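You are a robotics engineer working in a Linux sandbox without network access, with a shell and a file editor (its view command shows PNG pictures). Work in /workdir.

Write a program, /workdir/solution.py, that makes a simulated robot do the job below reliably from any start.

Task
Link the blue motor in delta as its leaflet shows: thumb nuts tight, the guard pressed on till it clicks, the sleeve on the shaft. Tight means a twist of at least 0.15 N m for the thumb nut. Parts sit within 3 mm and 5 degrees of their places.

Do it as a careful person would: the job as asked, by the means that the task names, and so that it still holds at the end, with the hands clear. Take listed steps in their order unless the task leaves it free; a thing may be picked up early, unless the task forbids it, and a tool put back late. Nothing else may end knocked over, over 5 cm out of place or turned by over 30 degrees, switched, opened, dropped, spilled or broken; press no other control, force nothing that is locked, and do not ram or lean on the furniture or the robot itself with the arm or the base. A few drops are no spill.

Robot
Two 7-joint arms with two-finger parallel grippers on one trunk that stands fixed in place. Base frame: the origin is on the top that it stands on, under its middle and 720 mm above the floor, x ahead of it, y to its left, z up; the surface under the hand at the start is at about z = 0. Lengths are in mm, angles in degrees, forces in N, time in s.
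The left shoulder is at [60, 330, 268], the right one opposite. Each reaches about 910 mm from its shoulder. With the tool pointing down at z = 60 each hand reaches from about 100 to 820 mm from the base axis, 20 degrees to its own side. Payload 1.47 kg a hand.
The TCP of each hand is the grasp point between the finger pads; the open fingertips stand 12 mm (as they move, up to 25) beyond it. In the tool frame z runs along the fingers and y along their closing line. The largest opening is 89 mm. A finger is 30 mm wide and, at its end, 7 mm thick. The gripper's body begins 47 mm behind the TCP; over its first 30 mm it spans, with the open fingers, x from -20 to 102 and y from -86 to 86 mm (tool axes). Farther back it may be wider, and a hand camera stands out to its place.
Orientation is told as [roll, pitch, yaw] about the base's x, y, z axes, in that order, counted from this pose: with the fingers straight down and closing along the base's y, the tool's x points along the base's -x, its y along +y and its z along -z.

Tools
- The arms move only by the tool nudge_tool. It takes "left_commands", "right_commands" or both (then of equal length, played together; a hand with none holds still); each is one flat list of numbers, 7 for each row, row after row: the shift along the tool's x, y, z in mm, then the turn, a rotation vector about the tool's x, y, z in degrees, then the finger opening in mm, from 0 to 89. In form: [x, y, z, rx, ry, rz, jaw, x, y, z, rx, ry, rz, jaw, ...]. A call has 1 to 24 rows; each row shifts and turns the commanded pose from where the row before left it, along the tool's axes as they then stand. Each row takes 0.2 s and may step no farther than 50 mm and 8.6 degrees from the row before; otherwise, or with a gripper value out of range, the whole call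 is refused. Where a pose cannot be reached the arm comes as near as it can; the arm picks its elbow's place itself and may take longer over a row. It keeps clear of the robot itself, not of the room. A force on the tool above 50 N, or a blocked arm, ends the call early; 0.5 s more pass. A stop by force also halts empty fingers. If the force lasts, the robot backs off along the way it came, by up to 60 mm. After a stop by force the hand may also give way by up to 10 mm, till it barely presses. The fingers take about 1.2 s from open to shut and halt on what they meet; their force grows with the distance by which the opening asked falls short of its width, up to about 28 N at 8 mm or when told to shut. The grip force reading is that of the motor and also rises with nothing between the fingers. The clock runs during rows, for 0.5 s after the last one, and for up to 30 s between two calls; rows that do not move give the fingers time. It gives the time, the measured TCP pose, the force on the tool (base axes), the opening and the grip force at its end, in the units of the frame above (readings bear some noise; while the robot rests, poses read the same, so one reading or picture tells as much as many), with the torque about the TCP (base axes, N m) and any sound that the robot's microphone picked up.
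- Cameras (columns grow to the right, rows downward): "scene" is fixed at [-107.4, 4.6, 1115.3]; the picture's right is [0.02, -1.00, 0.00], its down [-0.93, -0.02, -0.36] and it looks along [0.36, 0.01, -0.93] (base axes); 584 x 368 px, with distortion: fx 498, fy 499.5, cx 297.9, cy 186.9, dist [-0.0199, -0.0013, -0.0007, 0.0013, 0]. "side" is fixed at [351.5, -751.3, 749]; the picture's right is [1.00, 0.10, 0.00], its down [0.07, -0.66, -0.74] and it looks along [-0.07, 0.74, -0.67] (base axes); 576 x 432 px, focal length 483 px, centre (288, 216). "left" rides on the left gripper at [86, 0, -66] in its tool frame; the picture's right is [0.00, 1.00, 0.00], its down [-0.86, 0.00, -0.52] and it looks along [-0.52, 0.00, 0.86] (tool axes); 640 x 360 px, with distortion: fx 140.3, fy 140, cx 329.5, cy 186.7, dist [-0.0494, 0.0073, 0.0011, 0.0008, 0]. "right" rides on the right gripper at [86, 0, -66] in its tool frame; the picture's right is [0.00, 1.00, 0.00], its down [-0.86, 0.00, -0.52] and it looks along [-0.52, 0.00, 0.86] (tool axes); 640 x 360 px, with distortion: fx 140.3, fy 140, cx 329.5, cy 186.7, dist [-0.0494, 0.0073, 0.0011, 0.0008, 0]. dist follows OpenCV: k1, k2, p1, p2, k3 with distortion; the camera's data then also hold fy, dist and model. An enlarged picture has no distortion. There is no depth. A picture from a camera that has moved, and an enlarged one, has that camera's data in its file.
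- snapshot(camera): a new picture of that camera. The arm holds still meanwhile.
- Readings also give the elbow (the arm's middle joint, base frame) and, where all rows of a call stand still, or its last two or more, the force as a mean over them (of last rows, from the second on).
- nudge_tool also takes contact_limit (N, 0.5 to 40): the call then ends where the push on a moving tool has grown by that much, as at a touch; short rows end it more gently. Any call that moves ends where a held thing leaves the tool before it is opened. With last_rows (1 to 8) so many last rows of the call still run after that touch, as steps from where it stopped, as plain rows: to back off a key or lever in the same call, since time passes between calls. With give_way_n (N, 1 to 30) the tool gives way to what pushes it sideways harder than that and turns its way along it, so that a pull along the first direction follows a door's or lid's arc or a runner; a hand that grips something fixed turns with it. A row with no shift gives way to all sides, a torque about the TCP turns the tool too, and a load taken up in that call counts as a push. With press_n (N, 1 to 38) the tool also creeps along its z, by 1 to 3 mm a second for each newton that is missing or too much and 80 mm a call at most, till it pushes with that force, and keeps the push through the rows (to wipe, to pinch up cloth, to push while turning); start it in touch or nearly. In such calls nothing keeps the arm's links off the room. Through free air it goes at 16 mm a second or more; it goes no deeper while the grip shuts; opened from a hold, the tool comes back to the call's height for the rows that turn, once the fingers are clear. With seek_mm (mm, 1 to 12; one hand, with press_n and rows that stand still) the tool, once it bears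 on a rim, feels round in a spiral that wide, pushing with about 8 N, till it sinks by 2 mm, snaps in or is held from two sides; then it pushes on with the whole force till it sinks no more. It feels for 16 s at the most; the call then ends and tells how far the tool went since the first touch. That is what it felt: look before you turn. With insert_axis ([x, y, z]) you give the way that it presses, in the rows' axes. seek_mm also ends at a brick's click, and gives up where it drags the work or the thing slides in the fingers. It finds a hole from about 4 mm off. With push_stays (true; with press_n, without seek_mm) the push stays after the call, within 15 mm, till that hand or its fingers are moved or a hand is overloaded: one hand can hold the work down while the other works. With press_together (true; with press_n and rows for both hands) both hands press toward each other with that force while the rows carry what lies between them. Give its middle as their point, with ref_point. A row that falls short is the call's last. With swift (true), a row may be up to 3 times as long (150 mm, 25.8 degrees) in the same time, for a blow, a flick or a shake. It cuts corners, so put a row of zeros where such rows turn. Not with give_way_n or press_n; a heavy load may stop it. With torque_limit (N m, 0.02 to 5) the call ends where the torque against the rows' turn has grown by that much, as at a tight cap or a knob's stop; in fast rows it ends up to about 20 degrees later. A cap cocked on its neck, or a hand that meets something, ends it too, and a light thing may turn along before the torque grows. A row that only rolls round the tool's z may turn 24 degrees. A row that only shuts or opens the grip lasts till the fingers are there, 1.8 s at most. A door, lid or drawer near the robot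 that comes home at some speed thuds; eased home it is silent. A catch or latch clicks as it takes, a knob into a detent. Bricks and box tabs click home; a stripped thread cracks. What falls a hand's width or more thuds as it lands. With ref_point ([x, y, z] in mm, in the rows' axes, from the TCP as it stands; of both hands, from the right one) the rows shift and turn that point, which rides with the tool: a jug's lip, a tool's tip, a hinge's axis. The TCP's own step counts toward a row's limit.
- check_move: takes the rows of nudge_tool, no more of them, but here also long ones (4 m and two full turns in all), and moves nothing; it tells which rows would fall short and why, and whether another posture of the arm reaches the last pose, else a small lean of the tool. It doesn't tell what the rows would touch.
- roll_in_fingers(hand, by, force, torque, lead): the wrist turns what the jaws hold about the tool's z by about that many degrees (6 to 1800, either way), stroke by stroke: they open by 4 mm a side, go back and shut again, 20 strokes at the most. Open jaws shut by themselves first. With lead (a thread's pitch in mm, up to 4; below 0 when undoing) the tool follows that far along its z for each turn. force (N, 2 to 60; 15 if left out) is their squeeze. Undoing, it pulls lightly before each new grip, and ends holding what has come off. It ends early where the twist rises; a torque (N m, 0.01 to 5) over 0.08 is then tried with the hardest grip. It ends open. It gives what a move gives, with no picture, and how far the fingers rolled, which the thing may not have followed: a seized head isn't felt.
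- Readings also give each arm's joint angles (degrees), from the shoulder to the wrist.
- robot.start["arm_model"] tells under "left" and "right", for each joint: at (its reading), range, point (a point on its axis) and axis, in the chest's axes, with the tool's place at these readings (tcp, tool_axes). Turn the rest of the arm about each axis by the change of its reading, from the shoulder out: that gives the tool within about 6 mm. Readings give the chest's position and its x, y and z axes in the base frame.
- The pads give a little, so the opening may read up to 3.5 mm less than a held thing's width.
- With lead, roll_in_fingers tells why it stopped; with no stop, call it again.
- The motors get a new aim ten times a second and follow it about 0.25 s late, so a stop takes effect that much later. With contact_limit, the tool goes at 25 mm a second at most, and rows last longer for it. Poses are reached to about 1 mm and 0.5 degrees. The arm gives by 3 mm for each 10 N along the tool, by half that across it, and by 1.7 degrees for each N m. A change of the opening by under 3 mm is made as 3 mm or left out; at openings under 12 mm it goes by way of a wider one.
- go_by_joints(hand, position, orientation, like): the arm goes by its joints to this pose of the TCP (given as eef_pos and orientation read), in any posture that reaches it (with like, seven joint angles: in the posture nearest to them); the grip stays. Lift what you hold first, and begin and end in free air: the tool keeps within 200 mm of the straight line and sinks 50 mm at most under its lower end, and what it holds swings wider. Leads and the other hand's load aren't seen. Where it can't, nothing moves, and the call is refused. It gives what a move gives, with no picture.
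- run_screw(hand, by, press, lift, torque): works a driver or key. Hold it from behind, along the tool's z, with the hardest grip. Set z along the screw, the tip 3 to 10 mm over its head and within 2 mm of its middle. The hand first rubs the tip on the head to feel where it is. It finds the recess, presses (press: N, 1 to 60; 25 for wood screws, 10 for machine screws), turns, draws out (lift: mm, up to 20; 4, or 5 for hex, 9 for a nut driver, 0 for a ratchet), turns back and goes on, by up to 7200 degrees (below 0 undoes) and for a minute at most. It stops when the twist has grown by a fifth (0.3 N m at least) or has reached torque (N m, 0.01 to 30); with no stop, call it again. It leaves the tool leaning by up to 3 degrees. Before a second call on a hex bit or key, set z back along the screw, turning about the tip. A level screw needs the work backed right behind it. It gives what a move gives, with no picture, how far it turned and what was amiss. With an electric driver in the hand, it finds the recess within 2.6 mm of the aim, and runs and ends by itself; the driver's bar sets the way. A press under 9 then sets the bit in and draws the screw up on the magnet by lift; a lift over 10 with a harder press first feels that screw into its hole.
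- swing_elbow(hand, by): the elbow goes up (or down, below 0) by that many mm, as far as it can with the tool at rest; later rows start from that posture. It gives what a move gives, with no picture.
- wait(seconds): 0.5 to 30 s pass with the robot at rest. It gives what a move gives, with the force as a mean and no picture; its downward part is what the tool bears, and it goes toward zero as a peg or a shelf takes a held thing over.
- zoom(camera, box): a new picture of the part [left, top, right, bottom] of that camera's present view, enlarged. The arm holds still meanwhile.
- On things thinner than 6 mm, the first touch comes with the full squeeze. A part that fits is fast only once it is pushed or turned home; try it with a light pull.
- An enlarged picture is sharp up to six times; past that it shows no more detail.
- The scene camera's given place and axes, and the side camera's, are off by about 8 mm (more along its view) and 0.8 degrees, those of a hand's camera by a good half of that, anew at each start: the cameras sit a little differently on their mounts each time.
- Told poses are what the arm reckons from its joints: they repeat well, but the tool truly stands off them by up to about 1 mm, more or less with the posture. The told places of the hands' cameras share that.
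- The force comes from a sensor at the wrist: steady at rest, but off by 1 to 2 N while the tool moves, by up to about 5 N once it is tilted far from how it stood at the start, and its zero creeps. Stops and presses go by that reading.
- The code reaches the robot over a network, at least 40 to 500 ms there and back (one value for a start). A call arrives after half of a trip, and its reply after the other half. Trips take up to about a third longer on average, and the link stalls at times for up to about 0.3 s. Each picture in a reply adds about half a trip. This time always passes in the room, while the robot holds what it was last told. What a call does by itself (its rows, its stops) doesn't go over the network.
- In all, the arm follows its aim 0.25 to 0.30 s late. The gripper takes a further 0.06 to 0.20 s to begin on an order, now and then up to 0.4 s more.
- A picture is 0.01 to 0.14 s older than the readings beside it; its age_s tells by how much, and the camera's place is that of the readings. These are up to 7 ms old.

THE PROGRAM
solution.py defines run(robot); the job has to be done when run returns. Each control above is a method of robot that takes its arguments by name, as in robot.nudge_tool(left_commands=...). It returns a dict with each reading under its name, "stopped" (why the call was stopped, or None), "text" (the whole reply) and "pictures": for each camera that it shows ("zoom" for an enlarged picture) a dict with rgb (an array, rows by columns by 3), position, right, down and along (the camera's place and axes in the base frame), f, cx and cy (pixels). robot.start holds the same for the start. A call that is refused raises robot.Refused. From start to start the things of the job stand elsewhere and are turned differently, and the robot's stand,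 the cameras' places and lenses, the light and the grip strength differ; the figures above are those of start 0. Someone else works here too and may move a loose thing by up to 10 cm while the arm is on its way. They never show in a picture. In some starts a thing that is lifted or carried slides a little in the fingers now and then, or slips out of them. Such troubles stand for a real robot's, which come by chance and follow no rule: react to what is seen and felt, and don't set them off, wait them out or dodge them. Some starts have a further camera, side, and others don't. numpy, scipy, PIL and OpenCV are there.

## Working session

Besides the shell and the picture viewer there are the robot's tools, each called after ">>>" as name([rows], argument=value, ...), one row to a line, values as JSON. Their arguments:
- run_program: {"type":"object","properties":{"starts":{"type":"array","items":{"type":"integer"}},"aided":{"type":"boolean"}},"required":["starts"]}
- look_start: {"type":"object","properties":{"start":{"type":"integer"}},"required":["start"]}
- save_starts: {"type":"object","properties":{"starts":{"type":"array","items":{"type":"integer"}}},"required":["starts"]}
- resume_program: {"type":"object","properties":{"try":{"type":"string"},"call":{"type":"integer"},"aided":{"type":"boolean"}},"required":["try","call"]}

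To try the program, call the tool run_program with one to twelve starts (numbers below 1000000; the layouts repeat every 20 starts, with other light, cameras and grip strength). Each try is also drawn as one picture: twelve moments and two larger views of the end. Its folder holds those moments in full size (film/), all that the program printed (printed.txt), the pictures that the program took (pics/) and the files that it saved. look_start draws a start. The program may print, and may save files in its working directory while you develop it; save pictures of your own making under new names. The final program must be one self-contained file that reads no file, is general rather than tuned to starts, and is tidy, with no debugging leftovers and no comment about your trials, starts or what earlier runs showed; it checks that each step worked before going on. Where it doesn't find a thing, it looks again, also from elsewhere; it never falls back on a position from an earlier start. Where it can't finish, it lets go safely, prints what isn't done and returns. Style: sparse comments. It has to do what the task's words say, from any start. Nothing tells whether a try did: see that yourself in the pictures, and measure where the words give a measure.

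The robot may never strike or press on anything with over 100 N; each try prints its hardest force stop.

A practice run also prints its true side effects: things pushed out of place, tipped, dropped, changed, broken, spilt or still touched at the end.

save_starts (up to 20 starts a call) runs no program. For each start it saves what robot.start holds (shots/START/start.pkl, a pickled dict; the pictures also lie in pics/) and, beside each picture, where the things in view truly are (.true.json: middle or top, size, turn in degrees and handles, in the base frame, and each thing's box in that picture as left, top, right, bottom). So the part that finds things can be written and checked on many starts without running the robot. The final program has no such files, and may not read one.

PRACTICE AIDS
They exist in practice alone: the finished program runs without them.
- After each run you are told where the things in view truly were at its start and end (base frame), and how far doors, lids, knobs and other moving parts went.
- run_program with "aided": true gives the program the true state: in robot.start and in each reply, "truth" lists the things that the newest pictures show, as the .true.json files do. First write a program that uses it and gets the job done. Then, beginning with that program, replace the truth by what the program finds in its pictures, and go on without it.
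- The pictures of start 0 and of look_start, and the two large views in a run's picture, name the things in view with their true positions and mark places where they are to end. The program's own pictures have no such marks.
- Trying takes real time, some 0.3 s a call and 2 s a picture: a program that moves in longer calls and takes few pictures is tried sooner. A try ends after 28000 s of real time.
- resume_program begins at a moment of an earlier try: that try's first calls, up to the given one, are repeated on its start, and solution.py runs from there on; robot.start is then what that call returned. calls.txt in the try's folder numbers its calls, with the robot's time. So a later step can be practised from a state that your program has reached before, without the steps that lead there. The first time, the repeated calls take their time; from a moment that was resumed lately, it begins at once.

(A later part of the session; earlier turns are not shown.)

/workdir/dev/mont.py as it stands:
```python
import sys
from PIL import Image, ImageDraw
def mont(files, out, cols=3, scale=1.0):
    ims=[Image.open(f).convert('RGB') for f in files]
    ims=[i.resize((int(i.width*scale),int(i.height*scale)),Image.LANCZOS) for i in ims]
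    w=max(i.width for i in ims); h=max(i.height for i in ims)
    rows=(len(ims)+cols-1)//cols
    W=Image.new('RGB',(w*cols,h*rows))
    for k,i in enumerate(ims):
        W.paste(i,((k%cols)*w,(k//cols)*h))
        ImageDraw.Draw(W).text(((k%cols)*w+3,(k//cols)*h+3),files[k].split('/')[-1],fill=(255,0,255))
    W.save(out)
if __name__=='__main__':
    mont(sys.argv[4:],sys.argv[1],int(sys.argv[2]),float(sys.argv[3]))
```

View /tmp/a.png

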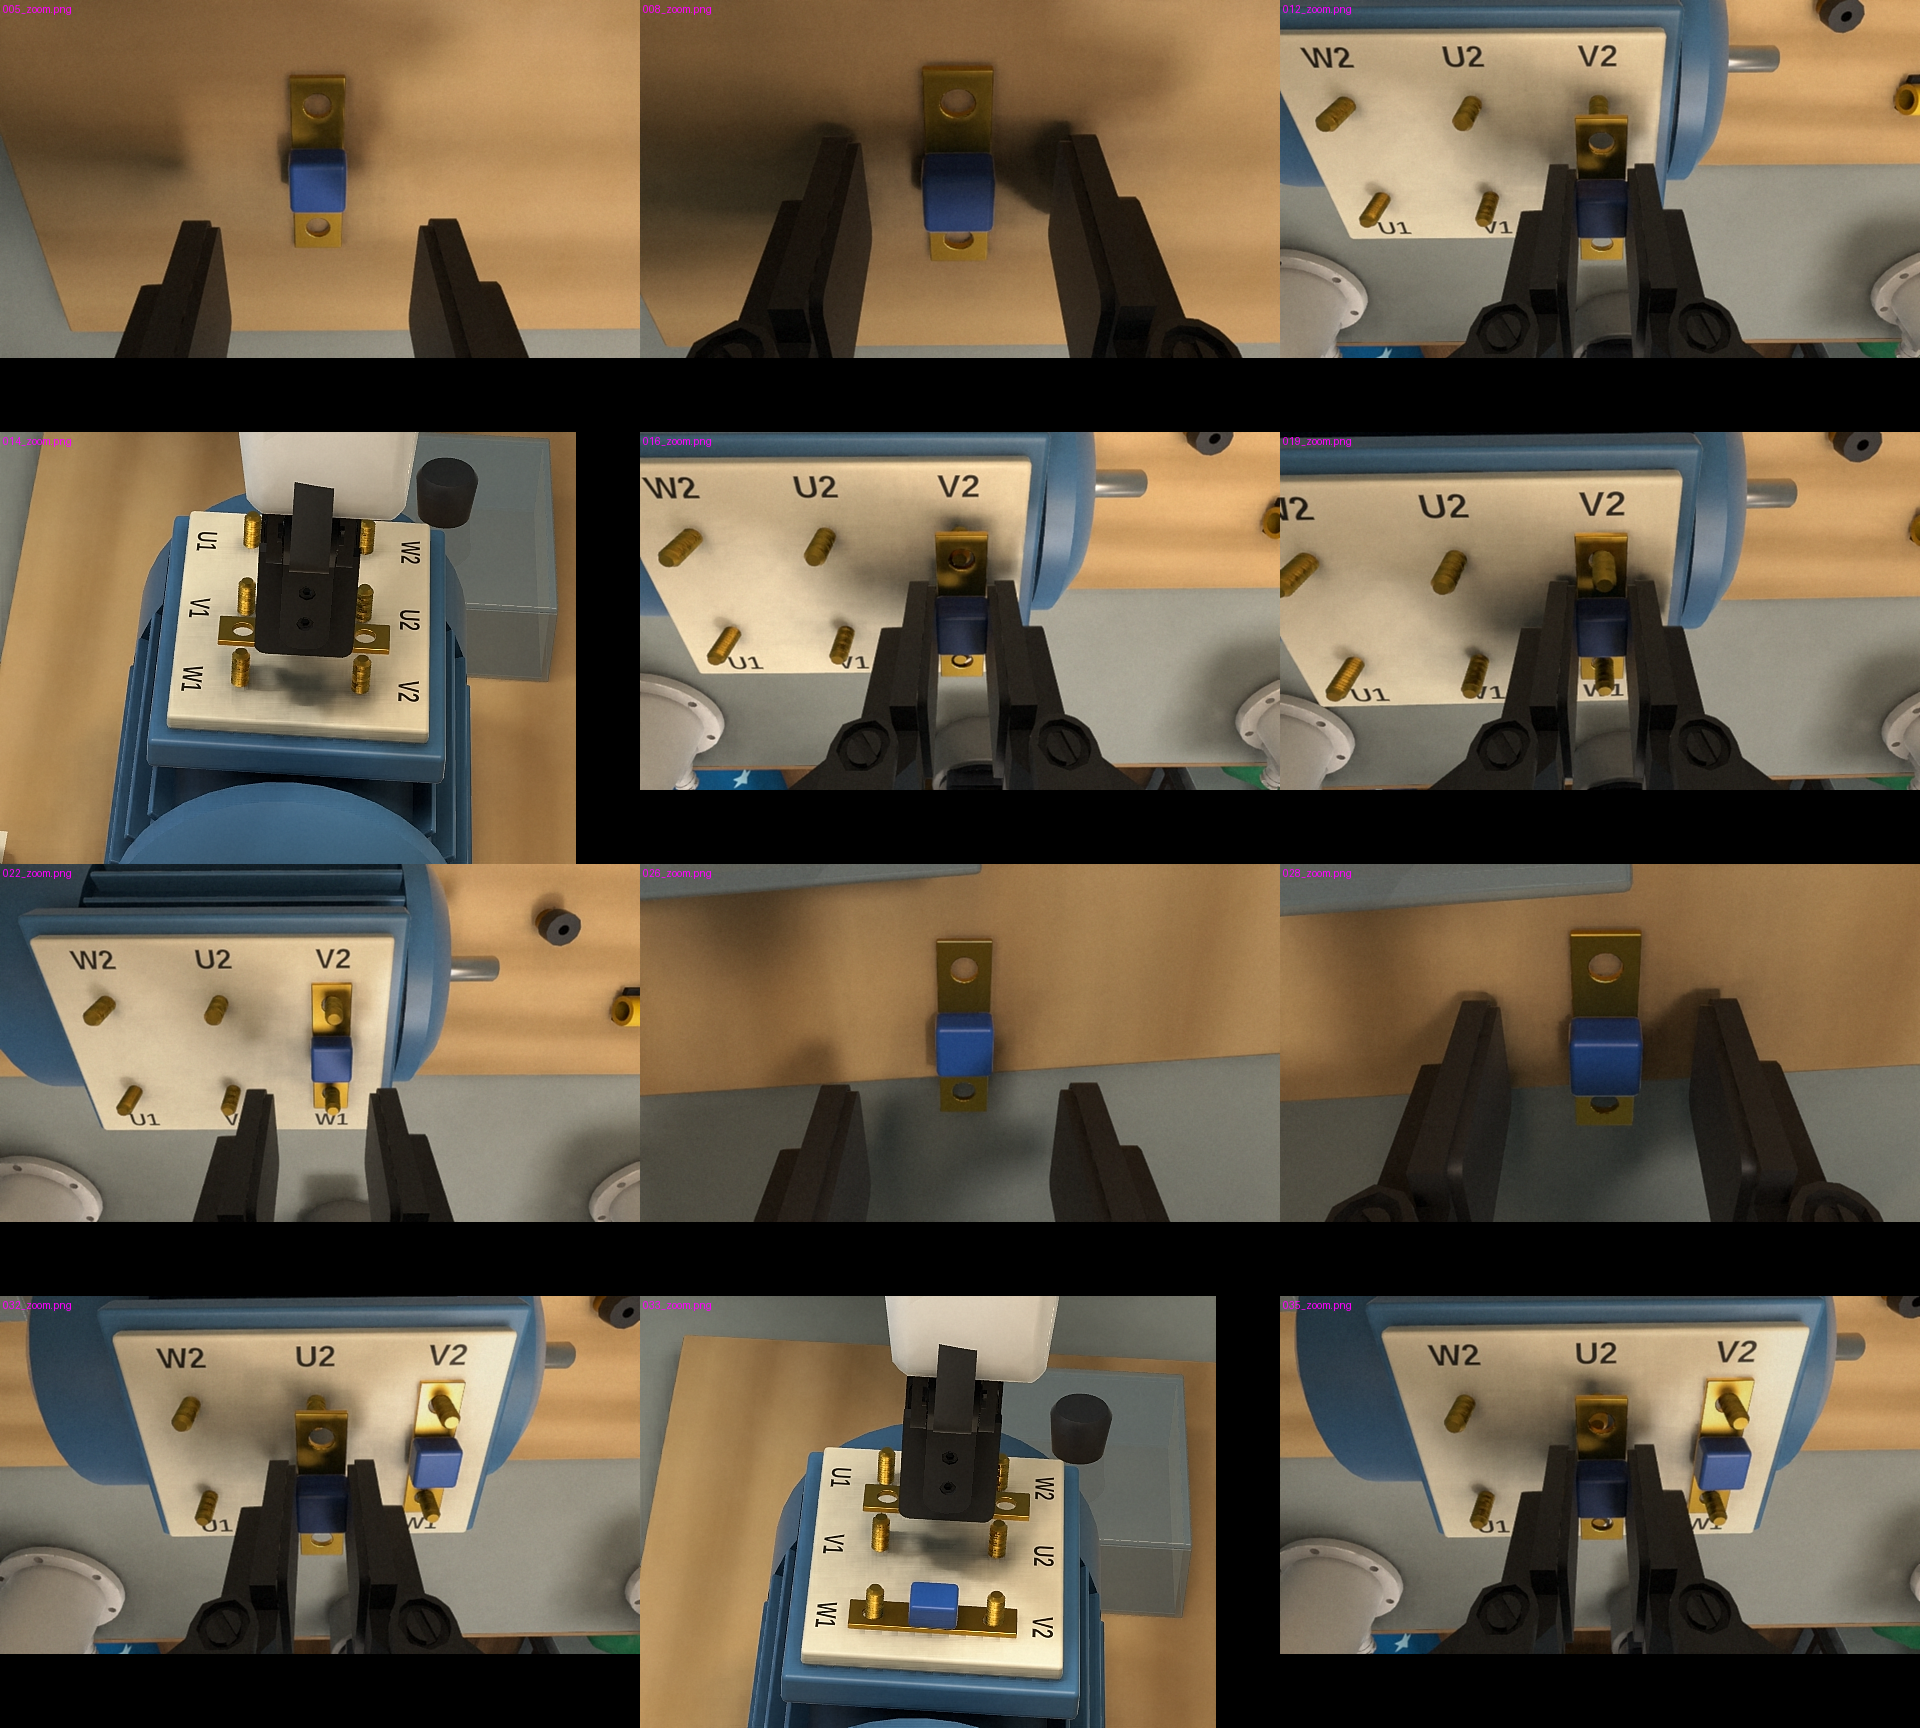

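View /tmp/b.png

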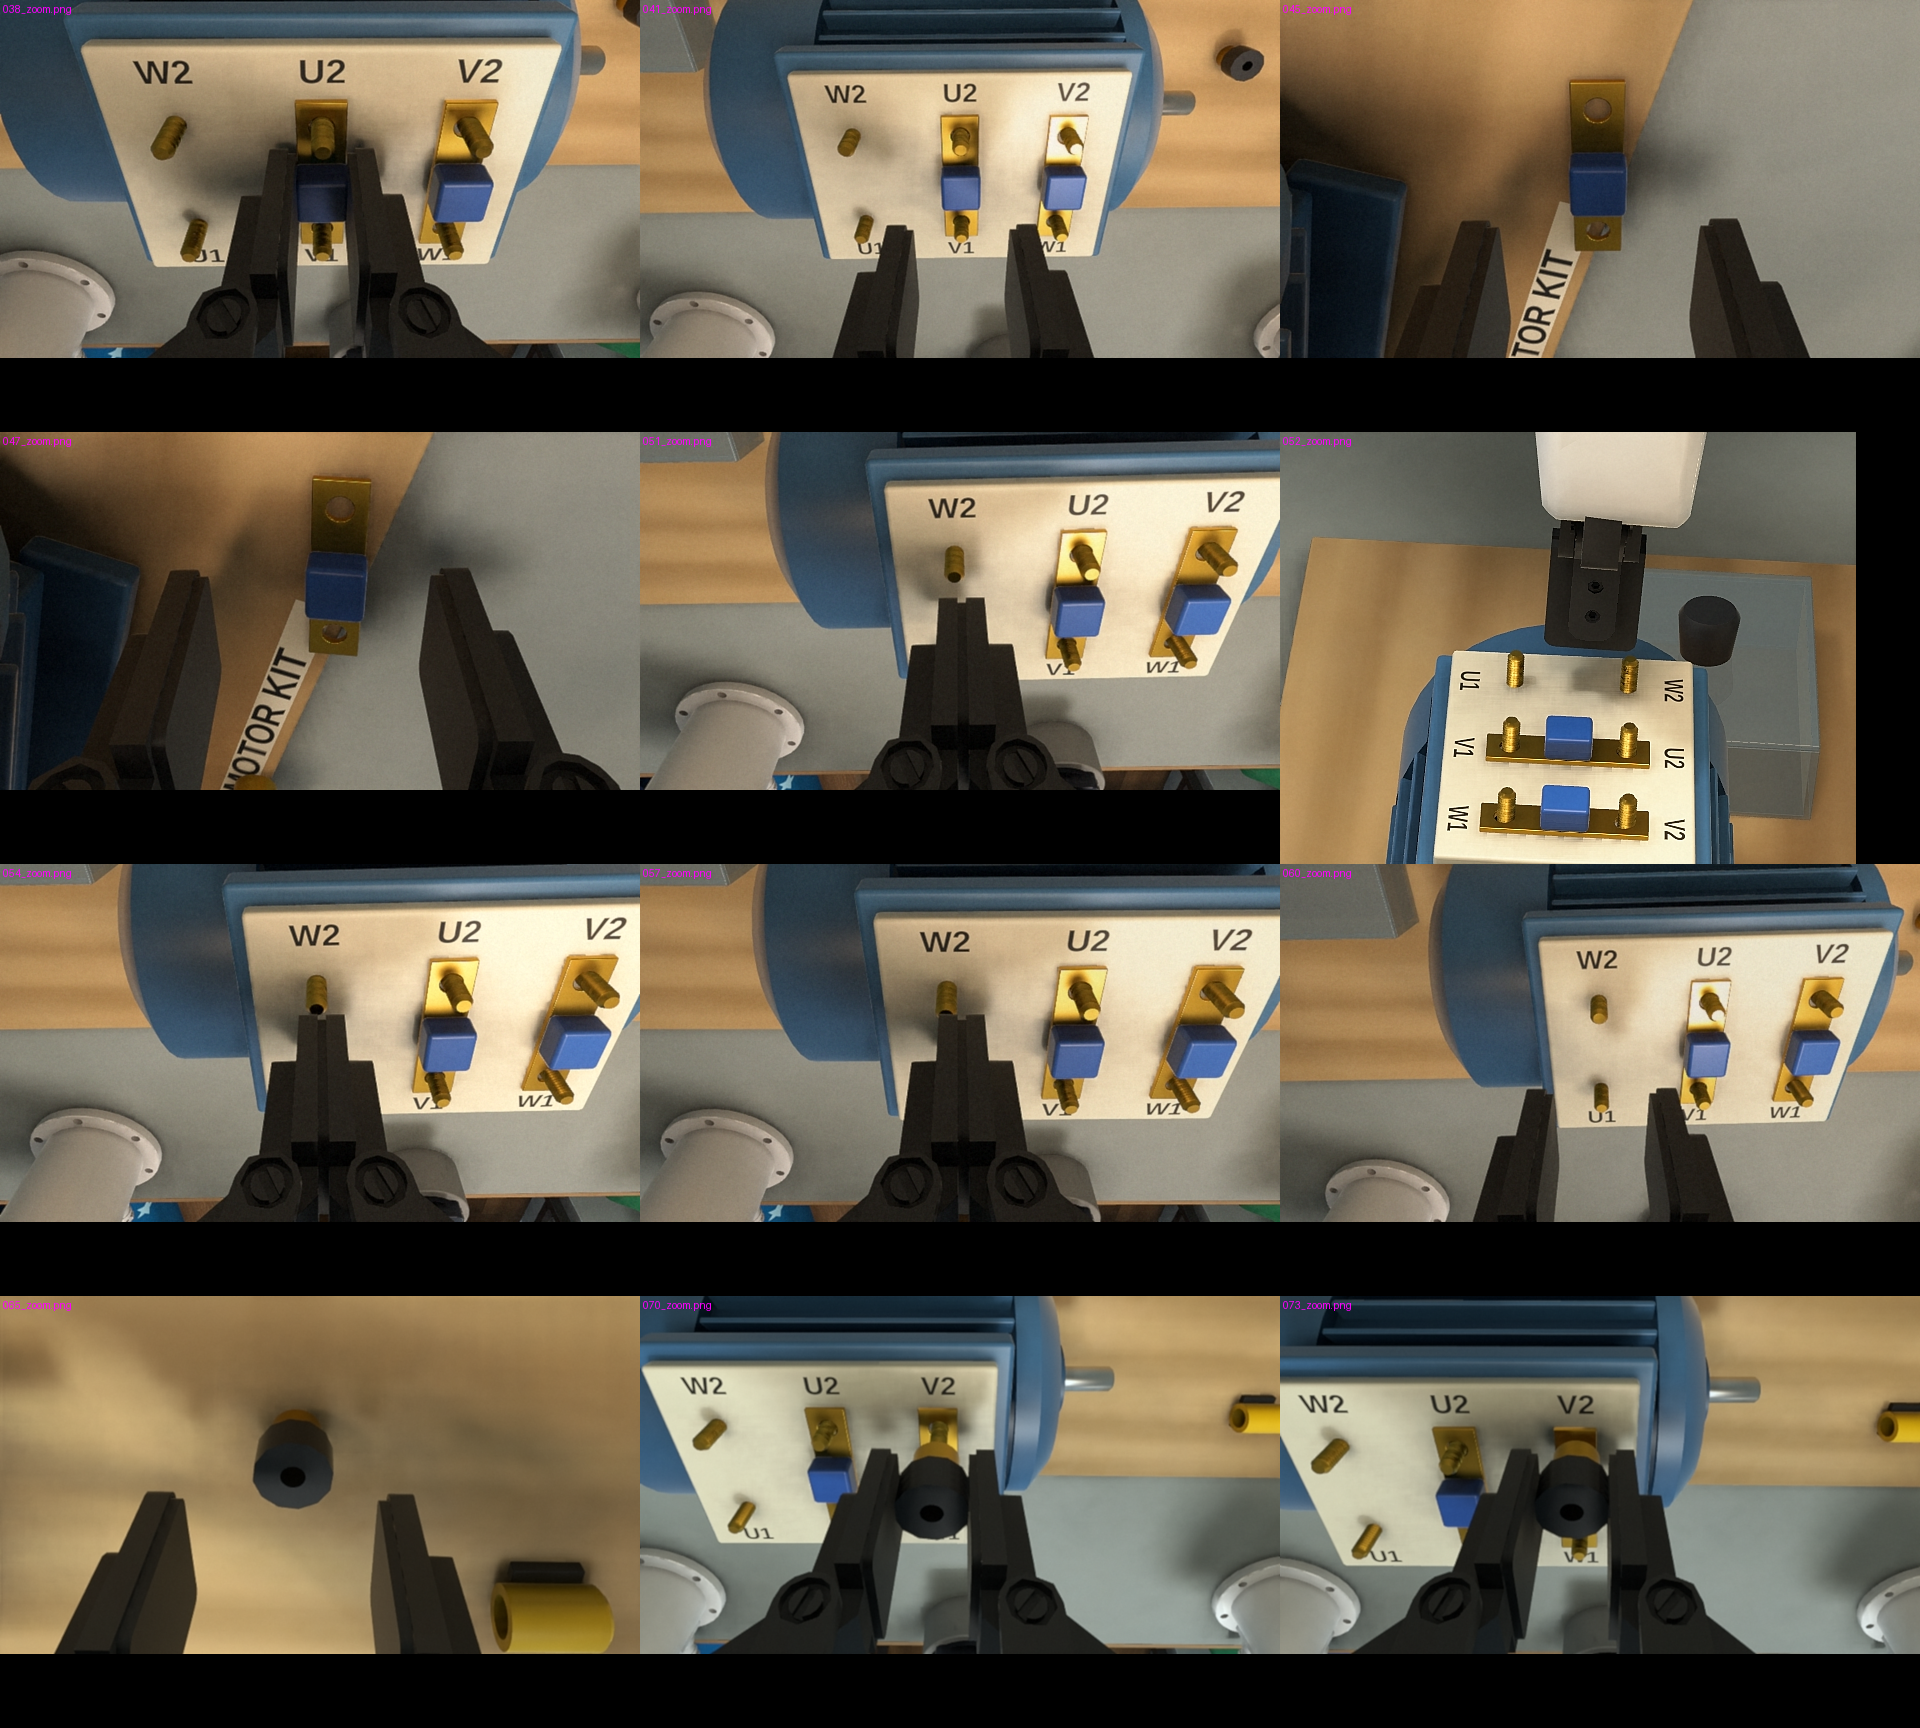

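View /tmp/c.png

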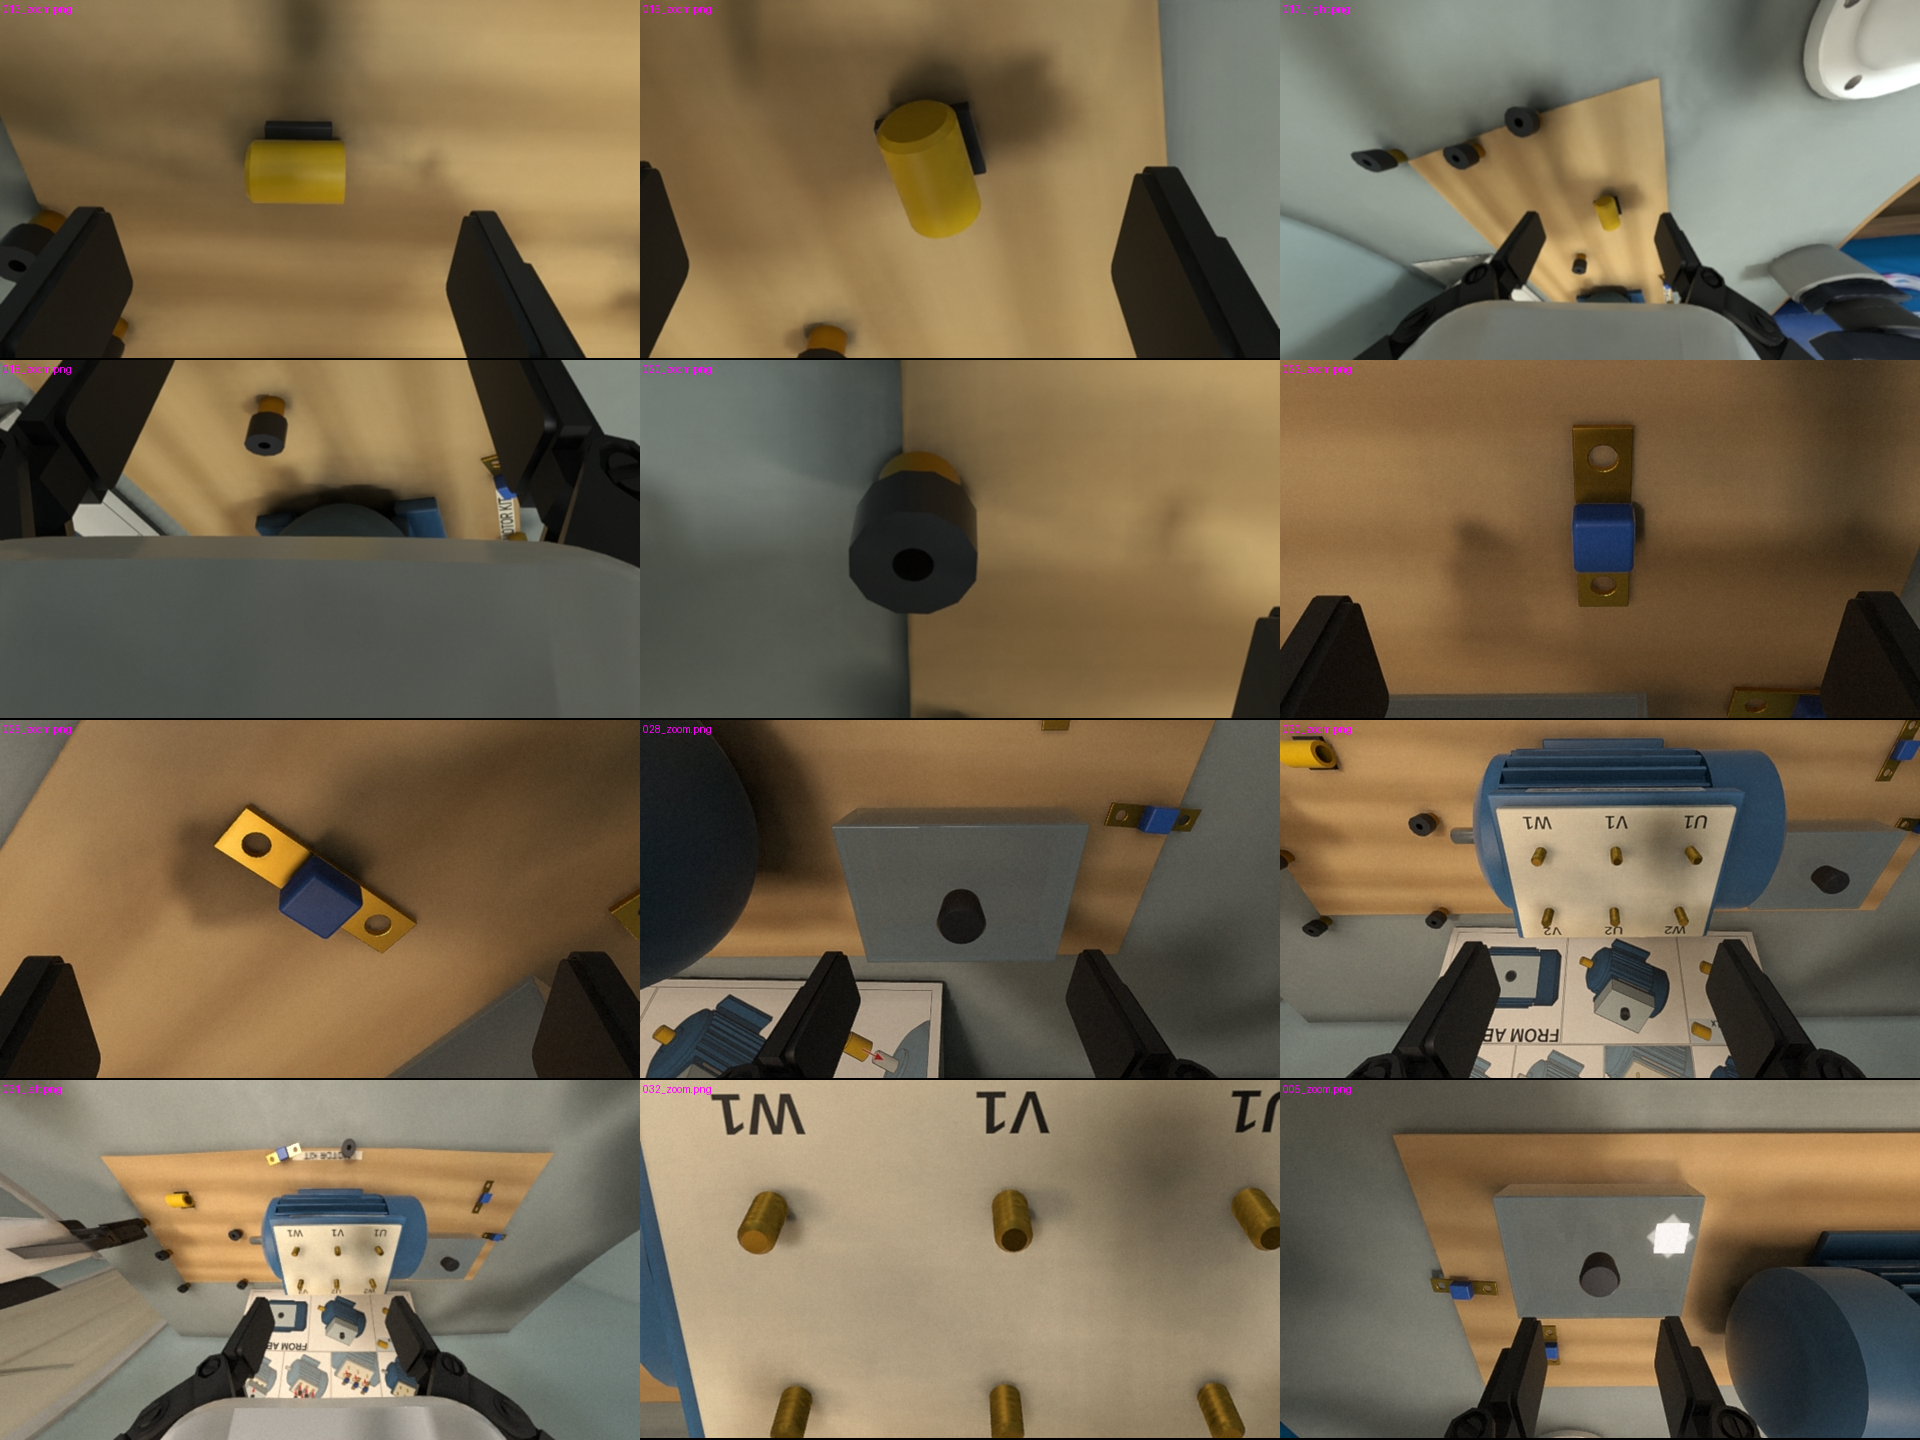

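```bash
cd /workdir; python3 -c "
import pickle,numpy as np
s=pickle.load(open('shots/0/start.pkl','rb'))
print(s.keys())
import pprint; pprint.pprint(s['arm_model'],width=200,compact=True)
for i in range(0,20):
    s=pickle.load(open(f'shots/{i}/start.pkl','rb')); print(i,s['left_eef_pos'],s['left_joint angles'] if 'left_joint angles' in s else s['left joints'],s['right_eef_pos'],s['right_joint angles'] if 'right_joint angles' in s else s['right joints'],list(s['pictures']))
"; python3 -c "
import pickle
for r in ('006','008','009'):
  L=pickle.load(open(f'/workdir/runs/{r}_start0/log.pkl','rb'))
  for cam,p,st,*_ in L[::3]:
    if cam in('left','right'): print(r,cam,st[cam+'_eef_pos'],st[cam+'_orientation'],[v for k,v in st.items() if k.startswith(cam) and 'joint' in k],st[cam+'_elbow'])
"
```

```text
dict_keys(['stopped', 'text', 'time_s', 'left_eef_pos', 'left_orientation', 'left_force', 'left_ft_torque', 'left_opening', 'left_grasp_force', 'left_joint angles', 'left_elbow', 'right_eef_pos', 'right_orientation', 'right_force', 'right_ft_torque', 'right_opening', 'right_grasp_force', 'right_joint angles', 'right_elbow', 'chest position', 'chest axes', 'pictures', 'arm_model'])
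{'left': {'at': [67.45, -38.31, -26.41, 117.58, -16.15, 97.41, -135.96],
          'axis': [[0.0, 0.0, -1.0], [0.9236, 0.3834, 0.0], [0.2377, -0.5726, -0.7847], [0.6933, 0.6658, -0.2758], [-0.7131, 0.6892, -0.1288], [0.695, 0.7191, 0.0001], [0.0, -0.0002, 1.0]],
          'point': [[60.0, 330.0, 0.0], [60.0, 330.0, 0.0], [-9.6, 497.8, 229.9], [26.1, 472.6, 259.1], [278.4, 258.8, 377.0], [278.4, 258.8, 377.0], [333.0, 206.0, 280.0]],
          'range': [[-175.0, 175.0], [-116.0, 118.0], [-175.0, 175.0], [-3.0, 181.0], [-175.0, 175.0], [-95.0, 178.0], [-175.0, 175.0]],
          'slides': [False, False, False, False, False, False, False],
          'tcp': [333.0, 206.0, 130.2],
          'tool_axes': [[-1.0, -0.0003, 0.0], [-0.0003, 1.0, 0.0002], [0.0, 0.0002, -1.0]]},
 'right': {'at': [44.39, -25.97, -0.84, 114.42, -0.37, 91.52, -136.39],
           'axis': [[0.0, 0.0, 1.0], [-0.6995, 0.7146, 0.0], [-0.3129, -0.3063, 0.899], [-0.69, 0.7238, 0.0064], [0.7236, 0.6897, 0.0269], [-0.6899, 0.7239, 0.0], [0.0003, 0.0003, -1.0]],
           'point': [[60.0, -330.0, 0.0], [60.0, -330.0, 0.0], [-31.7, -419.7, 263.5], [2.6, -387.3, 286.4], [249.3, -152.9, 373.1], [249.3, -152.9, 373.1], [304.3, -100.4, 276.2]],
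           'range': [[-175.0, 175.0], [-116.0, 118.0], [-175.0, 175.0], [-3.0, 181.0], [-175.0, 175.0], [-95.0, 178.0], [-175.0, 175.0]],
           'slides': [False, False, False, False, False, False, False],
           'tcp': [304.3, -100.4, 126.4],
           'tool_axes': [[-1.0, -0.0003, -0.0003], [-0.0003, 1.0, 0.0003], [0.0003, 0.0003, -1.0]]}}
0 [332.7, 206.2, 398.2] [67.5, -38.3, -26.4, 117.6, -16.2, 97.4, -136.0] [304.6, -100.2, 394.3] [44.4, -26.0, -0.8, 114.4, -0.4, 91.5, -136.4] ['scene', 'right', 'left', 'side']
1 [364.2, 145.0, 389.9] [69.6, -26.2, -27.9, 111.9, -12.0, 91.6, -136.2] [349.2, -177.8, 392.4] [68.7, -32.8, -27.5, 115.5, -14.5, 94.2, -136.0] ['scene', 'right', 'left', 'side']
2 [377.2, 107.3, 344.6] [38.6, -17.7, -2.9, 115.8, -0.9, 81.7, -144.0] [328.6, -212.5, 393.7] [63.8, -39.0, -24.7, 119.3, -15.2, 96.9, -137.7] ['scene', 'right', 'left', 'side']
3 [348.8, 178.2, 351.7] [44.0, -30.1, -11.9, 123.9, -5.9, 85.7, -145.9] [346.3, -183.0, 340.4] [61.1, -34.3, -24.3, 126.2, -13.5, 85.9, -138.4] ['scene', 'right', 'left', 'side']
4 [369.6, 129.2, 315.7] [56.2, -22.7, -19.0, 123.5, -7.5, 78.3, -140.0] [394.8, -241.1, 340.9] [76.2, -39.6, -42.5, 121.5, -25.5, 89.9, -139.0] ['scene', 'right', 'left', 'side']
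5 [387.5, 55.7, 315.9] [36.8, -10.1, 2.9, 113.3, 0.5, 76.8, -140.5] [329.7, -213.0, 366.5] [62.1, -40.3, -24.6, 124.8, -15.7, 92.7, -138.0] ['scene', 'right', 'left', 'side']
6 [385.3, 68.8, 315.7] [37.9, -12.0, 0.8, 115.2, 0.2, 76.9, -141.3] [373.5, -273.3, 359.2] [73.3, -45.7, -39.2, 121.8, -27.0, 96.0, -139.4] ['scene', 'right', 'left', 'side']
7 [231.0, 221.8, 410.6] [50.7, -50.1, -8.3, 125.0, -6.6, 104.8, -136.3] [317.6, -38.3, 374.3] [41.1, -16.6, 6.2, 109.8, 1.7, 86.8, -133.3] ['scene', 'right', 'left', 'side']
8 [360.2, 153.3, 315.9] [45.4, -26.1, -11.8, 126.9, -5.3, 78.8, -144.2] [337.3, -198.3, 315.4] [58.2, -37.7, -23.7, 132.4, -14.4, 83.2, -139.2] ['scene', 'right', 'left', 'side']
9 [345.4, 183.6, 344.7] [62.6, -34.9, -25.0, 125.6, -14.2, 86.7, -137.6] [366.0, -139.3, 316.2] [59.7, -25.4, -22.4, 124.9, -9.6, 78.9, -138.9] ['scene', 'right', 'left', 'side']
10 [357.9, 159.7, 354.1] [62.7, -29.3, -24.4, 120.8, -11.7, 86.3, -137.9] [377.2, -105.9, 316.5] [52.3, -18.4, -14.5, 120.5, -4.7, 77.3, -140.5] ['scene', 'right', 'left', 'side']
11 [354.5, 166.2, 340.6] [64.3, -31.4, -26.0, 124.0, -13.3, 85.0, -137.1] [276.3, -162.1, 396.4] [50.2, -37.8, -7.5, 121.7, -4.6, 95.8, -136.2] ['scene', 'right', 'left', 'side']
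12 [298.6, 116.7, 441.6] [51.1, -26.1, -6.2, 106.2, -2.8, 99.8, -135.0] [374.1, -114.6, 363.9] [54.0, -19.3, -15.8, 113.2, -5.1, 85.5, -140.6] ['scene', 'right', 'left', 'side']
13 [359.5, 446.8, 345.7] [-39.8, -31.4, 13.5, 125.6, 7.0, 85.2, 151.2] [462.8, 4.3, 349.5] [29.4, 9.5, 11.6, 85.6, -1.9, 85.0, -139.0] ['scene', 'right', 'left', 'side']
14 [320.3, -10.9, 394.1] [43.7, -8.4, 8.0, 98.7, 1.2, 89.6, -128.3] [312.6, -342.1, 426.6] [60.4, -51.7, -28.7, 115.6, -23.7, 110.5, -147.2] ['scene', 'right', 'left', 'side']
15 [363.1, 146.0, 348.8] [63.3, -26.7, -24.5, 120.0, -10.8, 84.8, -137.8] [372.3, -121.2, 354.0] [58.5, -21.2, -19.8, 115.9, -7.1, 84.2, -139.4] ['scene', 'right', 'left', 'side']
16 [414.8, 205.3, 359.0] [87.0, -34.9, -48.1, 113.6, -25.3, 91.3, -136.0] [349.8, -176.1, 315.9] [59.2, -32.9, -23.6, 129.6, -12.8, 81.2, -139.0] ['scene', 'right', 'left', 'side']
17 [462.4, 23.0, 377.6] [-27.3, 33.4, 92.6, 82.3, -33.7, 97.8, -119.2] [249.0, -201.8, 382.0] [51.6, -47.7, -9.2, 129.0, -6.9, 98.2, -135.6] ['scene', 'right', 'left', 'side']
18 [294.0, 128.0, 430.6] [46.0, -28.6, -3.4, 110.1, -1.6, 98.6, -137.1] [285.8, -145.8, 399.5] [49.1, -34.1, -6.3, 119.1, -3.5, 94.9, -136.5] ['scene', 'right', 'left', 'side']
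19 [376.7, 106.3, 343.4] [38.6, -17.5, -2.8, 115.8, -0.8, 81.8, -143.9] [318.8, -227.5, 367.9] [61.4, -43.6, -24.1, 126.2, -16.4, 94.6, -138.0] ['scene', 'right', 'left', 'side']
006 right [378.5, 51.7, 233.3] [0.0, 0.0, 0.0] [[46.4, 5.1, 3.9, 110.0, -0.4, 64.9, -129.6], [300.0, -40.0]] [111.0, -271.1, 555.0]
006 right [328.5, 52.5, 234.2] [0.2, -0.2, -180.0] [[45.6, -0.4, 9.3, 116.2, 0.2, 64.4, 54.8], [120.0, -230.0]] [89.0, -287.9, 561.0]
006 right [336.3, 71.6, 233.6] [-0.1, 0.2, 130.3] [[45.0, 3.2, 10.8, 112.3, -0.9, 64.5, 105.9], [70.0, -280.0]] [101.2, -275.0, 558.0]
006 right [352.4, -4.2, 215.6] [-0.1, 24.6, -90.2] [[40.0, -15.3, 1.5, 140.9, 28.9, 41.2, -68.1], [250.0, -110.0]] [39.1, -346.1, 564.0]
006 left [365.7, 73.8, 234.0] [0.2, 0.0, 59.9] [[71.5, -15.5, -29.1, 129.9, -8.3, 64.2, -73.2], [140.0, -250.0]] [73.0, 370.9, 563.1]
006 left [328.2, 51.5, 293.9] [-0.2, -0.1, 179.7] [[55.5, -17.9, -8.1, 124.1, -2.6, 73.9, 48.2], [280.0, -130.0]] [42.8, 368.0, 562.8]
006 left [352.8, 27.1, 234.2] [-0.4, 0.2, -90.2] [[41.2, -9.0, 4.4, 125.6, 1.0, 63.8, 135.0], [310.0, -40.0]] [61.9, 323.0, 566.0]
006 left [353.1, 77.5, 203.4] [0.0, -0.1, 89.9] [[58.7, -14.8, -16.9, 135.9, -5.1, 58.4, -45.2], [170.0, -230.0]] [58.8, 360.1, 564.0]
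008 left [295.7, 334.9, 72.8] [-0.1, -0.1, -179.9] [[2.1, -31.7, -4.2, 174.3, -3.8, 37.5, 1.6], [220.0, -200.0]] [-48.8, 338.1, 545.0]
008 left [353.1, 24.0, 221.2] [-0.5, -0.4, 179.9] [[13.8, -9.0, 31.0, 126.3, 5.1, 62.1, 42.0], [220.0, -170.0]] [52.1, 304.0, 564.1]
008 left [355.0, 58.8, 204.2] [0.2, 0.0, 179.8] [[13.1, -13.3, 27.9, 133.4, 7.5, 58.5, 36.3], [220.0, -180.0]] [33.1, 311.1, 563.9]
008 left [352.7, 60.3, 183.6] [0.2, 0.0, -179.7] [[13.1, -12.1, 28.4, 136.0, 7.2, 54.8, 37.1], [220.0, -180.0]] [38.9, 309.0, 563.9]
008 left [237.7, -23.0, 58.9] [-5.5, 3.1, 108.1] [[33.7, 3.1, 30.4, 147.2, -14.5, 27.0, 5.1], [210.0, -180.0]] [96.1, 274.2, 557.9]
008 left [357.8, 98.8, 192.6] [0.0, -0.6, 179.6] [[15.3, -16.1, 21.2, 138.5, 7.3, 57.2, 31.4], [210.0, -180.0]] [22.1, 321.1, 563.1]
008 right [359.4, -127.1, 80.5] [-0.1, 0.0, 180.0] [[-9.9, -7.0, 44.9, 150.2, 8.7, 35.0, 27.7], [180.0, -200.0]] [66.9, -294.0, 563.0]
008 right [400.1, -307.9, 79.9] [-0.2, 0.0, 180.0] [[8.4, -8.7, -5.0, 154.3, -1.0, 34.4, 4.3], [170.0, -220.0]] [68.0, -333.1, 566.0]
009 left [410.5, 284.9, 140.5] [0.0, 0.0, -179.9] [[19.4, -15.4, -12.0, 148.1, -4.3, 47.1, 10.8], [230.0, -170.0]] [37.0, 349.9, 564.0]
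009 left [353.7, 60.1, 221.2] [0.0, 0.0, -179.9] [[30.6, -13.3, 11.3, 131.8, 2.9, 61.2, 40.2], [220.0, -140.0]] [40.1, 329.9, 565.1]
009 left [351.6, 59.8, 267.8] [-0.5, -0.4, 180.0] [[30.1, -15.0, 11.5, 125.5, 3.0, 69.9, 40.1], [220.0, -140.0]] [32.1, 333.9, 564.1]
009 right [294.9, -222.8, 77.2] [0.1, -0.2, 90.1] [[-25.5, -42.9, 59.1, 166.6, 49.1, 50.9, 79.2], [50.0, -330.0]] [-83.2, -212.1, 500.9]
```

```bash
cd /workdir; python3 dev/mont.py /tmp/a.png 4 0.8 shots/{7,12,13,14}/pics/000_side.png shots/{13,14}/pics/000_{left,right}.png shots/{12,13,14,17}/pics/000_scene.png; python3 -c "
import pickle,json
L=pickle.load(open('/workdir/runs/008_start0/log.pkl','rb'))
print(L[0][1].keys()); print(L[0][2])
print(json.load(open('runs/008_start0/pics/005_zoom.json')))
for i in range(20):
    t=json.load(open(f'shots/{i}/pics/000_scene.true.json'))['things']; print(i,[x['centre'][:2] for x in t if x['name']=='blue motor'],end=' ')
"; head -20 runs/008_start0/calls.txt | cut -c1-200; ls runs/008_start0
```

```text
dict_keys(['position', 'right', 'down', 'along', 'f', 'cx', 'cy', 'age_s', 'rgb'])
{'stopped': None, 'text': "time_s: 10.1\nleft_eef_pos: [295.7, 334.9, 72.8]\nleft_orientation: [-0.1, -0.1, -179.9]\nleft_force: [0.3, 0.0, 0.4]\nleft_ft_torque: [0.01, 0.05, 0.0]\nleft_opening: 39.8\nleft_grasp_force: 0.1\nleft_joint angles: [2.1, -31.7, -4.2, 174.3, -3.8, 37.5, 1.6]\nleft_elbow: [-48.8, 338.1, 545.0]\nright_eef_pos: [249.2, -560.6, 299.0]\nright_orientation: [0.1, 0.1, -90.0]\nright_force: [0.1, -0.4, -0.1]\nright_ft_torque: [0.05, 0.02, 0.0]\nright_opening: 88.9\nright_grasp_force: 0.0\nright_joint angles: [3.6, -48.7, -37.1, 135.3, -26.9, 87.3, -111.5]\nright_elbow: [-129.7, -373.8, 492.9]\nleft joints allow a turn about the tool's z of: [220.0, -200.0]\nchest position: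 [-0.0, -0.1, 268.2]\nchest axes: [[1.0, 0.0, 0.0], [0.0, 1.0, 0.0], [0.0, 0.0, 1.0]]", 'time_s': 10.1, 'left_eef_pos': [295.7, 334.9, 72.8], 'left_orientation': [-0.1, -0.1, -179.9], 'left_force': [0.3, 0.0, 0.4], 'left_ft_torque': [0.01, 0.05, 0.0], 'left_opening': 39.8, 'left_grasp_force': 0.1, 'left_joint angles': [2.1, -31.7, -4.2, 174.3, -3.8, 37.5, 1.6], 'left_elbow': [-48.8, 338.1, 545.0], 'right_eef_pos': [249.2, -560.6, 299.0], 'right_orientation': [0.1, 0.1, -90.0], 'right_force': [0.1, -0.4, -0.1], 'right_ft_torque': [0.05, 0.02, 0.0], 'right_opening': 88.9, 'right_grasp_force': 0.0, 'right_joint angles': [3.6, -48.7, -37.1, 135.3, -26.9, 87.3, -111.5], 'right_elbow': [-129.7, -373.8, 492.9], "left joints allow a turn about the tool's z of": [220.0, -200.0], 'chest position': [-0.0, -0.1, 268.2], 'chest axes': [[1.0, 0.0, 0.0], [0.0, 1.0, 0.0], [0.0, 0.0, 1.0]], 'truth': [{'name': 'blue strap link', 'centre': [236.0, -18.0, 15.0], 'size': [15.0, 56.0, 11.0], 'yaw': -163.0, 'tilt': 0, 'foot_top_z': [9.0, 20.0]}, {'name': 'blue strap link', 'centre': [370.0, 404.0, 15.0], 'size': [15.0, 56.0, 11.0], 'yaw': 176.0, 'tilt': 0, 'foot_top_z': [9.0, 20.0]}, {'name': 'blue strap link', 'centre': [296.0, 335.0, 15.0], 'size': [15.0, 56.0, 11.0], 'yaw': -90.0, 'tilt': 0, 'foot_top_z': [9.0, 20.0]}, {'name': 'shaft sleeve', 'centre': [296.0, -212.0, 21.0], 'size': [22.0, 22.0, 33.0], 'yaw': 89.0, 'tilt': 90, 'foot_top_z': [10.0, 32.0]}, {'name': 'thumb nut', 'centre': [232.0, 81.0, 21.0], 'size': [21.0, 21.0, 23.0], 'yaw': -162.0, 'tilt': 0, 'foot_top_z': [9.0, 32.0]}, {'name': 'thumb nut', 'centre': [401.0, -308.0, 21.0], 'size': [21.0, 21.0, 23.0], 'yaw': -60.0, 'tilt': 0, 'foot_top_z': [9.0, 32.0]}, {'name': 'thumb nut', 'centre': [503.0, -328.0, 12.0], 'size': [21.0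, 21.0, 23.0], 'yaw': -35.0, 'tilt': 0, 'foot_top_z': [0.0, 23.0]}, {'name': 'thumb nut', 'centre': [483.0, -156.0, 21.0], 'size': [21.0, 21.0, 23.0], 'yaw': 115.0, 'tilt': 0, 'foot_top_z': [9.0, 32.0]}, {'name': 'thumb nut', 'centre': [360.0, -128.0, 21.0], 'size': [21.0, 21.0, 23.0], 'yaw': -82.0, 'tilt': 0, 'foot_top_z': [9.0, 32.0]}, {'name': 'thumb nut', 'centre': [333.0, -317.0, 21.0], 'size': [21.0, 21.0, 23.0], 'yaw': -107.0, 'tilt': 0, 'foot_top_z': [9.0, 32.0]}, {'name': 'clear guard', 'centre': [410.0, 285.0, 39.0], 'size': [127.0, 93.0, 59.0], 'yaw': -90.0, 'tilt': 0, 'foot_top_z': [9.0, 68.0]}, {'name': 'blue motor', 'centre': [353.0, 52.0, 89.0], 'size': [244.0, 136.0, 159.0], 'yaw': -90.0, 'tilt': 0, 'foot_top_z': [9.0, 168.0]}, {'name': 'motor kit board', 'centre': [358.0, 50.0, 7.0], 'size': [740.0, 260.0, 14.0], 'yaw': -90.0, 'tilt': 0, 'foot_top_z': [0.0, 14.0]}, {'name': 'motor leaflet', 'centre': [616.0, 54.0, 133.0], 'size': [420.0, 193.0, 265.0], 'yaw': -92.0, 'tilt': 0, 'foot_top_z': [0.0, 265.0]}]}
{'position': [382.5, 335.2, 139.5], 'right': [0.0013, -1.0, -0.0018], 'down': [-0.8553, -0.0021, 0.5181], 'along': [-0.5181, 0.0009, -0.8553], 'f': 546.0, 'cx': 318.4, 'cy': 146.1, 'age_s': 0.114}
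0 [[353.0, 52.0]] 1 [[353.0, 2.0]] 2 [[353.0, -48.0]] 3 [[353.0, 2.0]] 4 [[253.0, 2.0]] 5 [[253.0, -48.0]] 6 [[253.0, -48.0]] 7 [[303.0, 102.0]] 8 [[253.0, 2.0]] 9 [[253.0, -48.0]] 10 [[253.0, 2.0]] 11 [[303.0, -48.0]] 12 [[353.0, 2.0]] 13 [[253.0, 102.0]] 14 [[353.0, -198.0]] 15 [[353.0, 2.0]] 16 [[253.0, 2.0]] 17 [[253.0, -98.0]] 18 [[353.0, 2.0]] 19 [[303.0, -48.0]] 1 3.0 s nudge_tool
2 6.1 s nudge_tool
3 10.1 s nudge_tool
4 10.2 s zoom
5 11.7 s nudge_tool
6 11.8 s zoom
7 13.5 s nudge_tool
8 17.2 s nudge_tool
9 17.4 s zoom
10 17.5 s snapshot
11 17.6 s zoom
12 19.7 s nudge_tool
13 19.8 s zoom
14 37.7 s nudge_tool
15 37.8 s zoom
16 39.5 s nudge_tool
17 40.5 s nudge_tool
18 40.6 s zoom
19 41.7 s nudge_tool
20 45.8 s nudge_tool
calls.txt
film
film.png
log.pkl
log.txt
pics
printed.txt
solution.py
```

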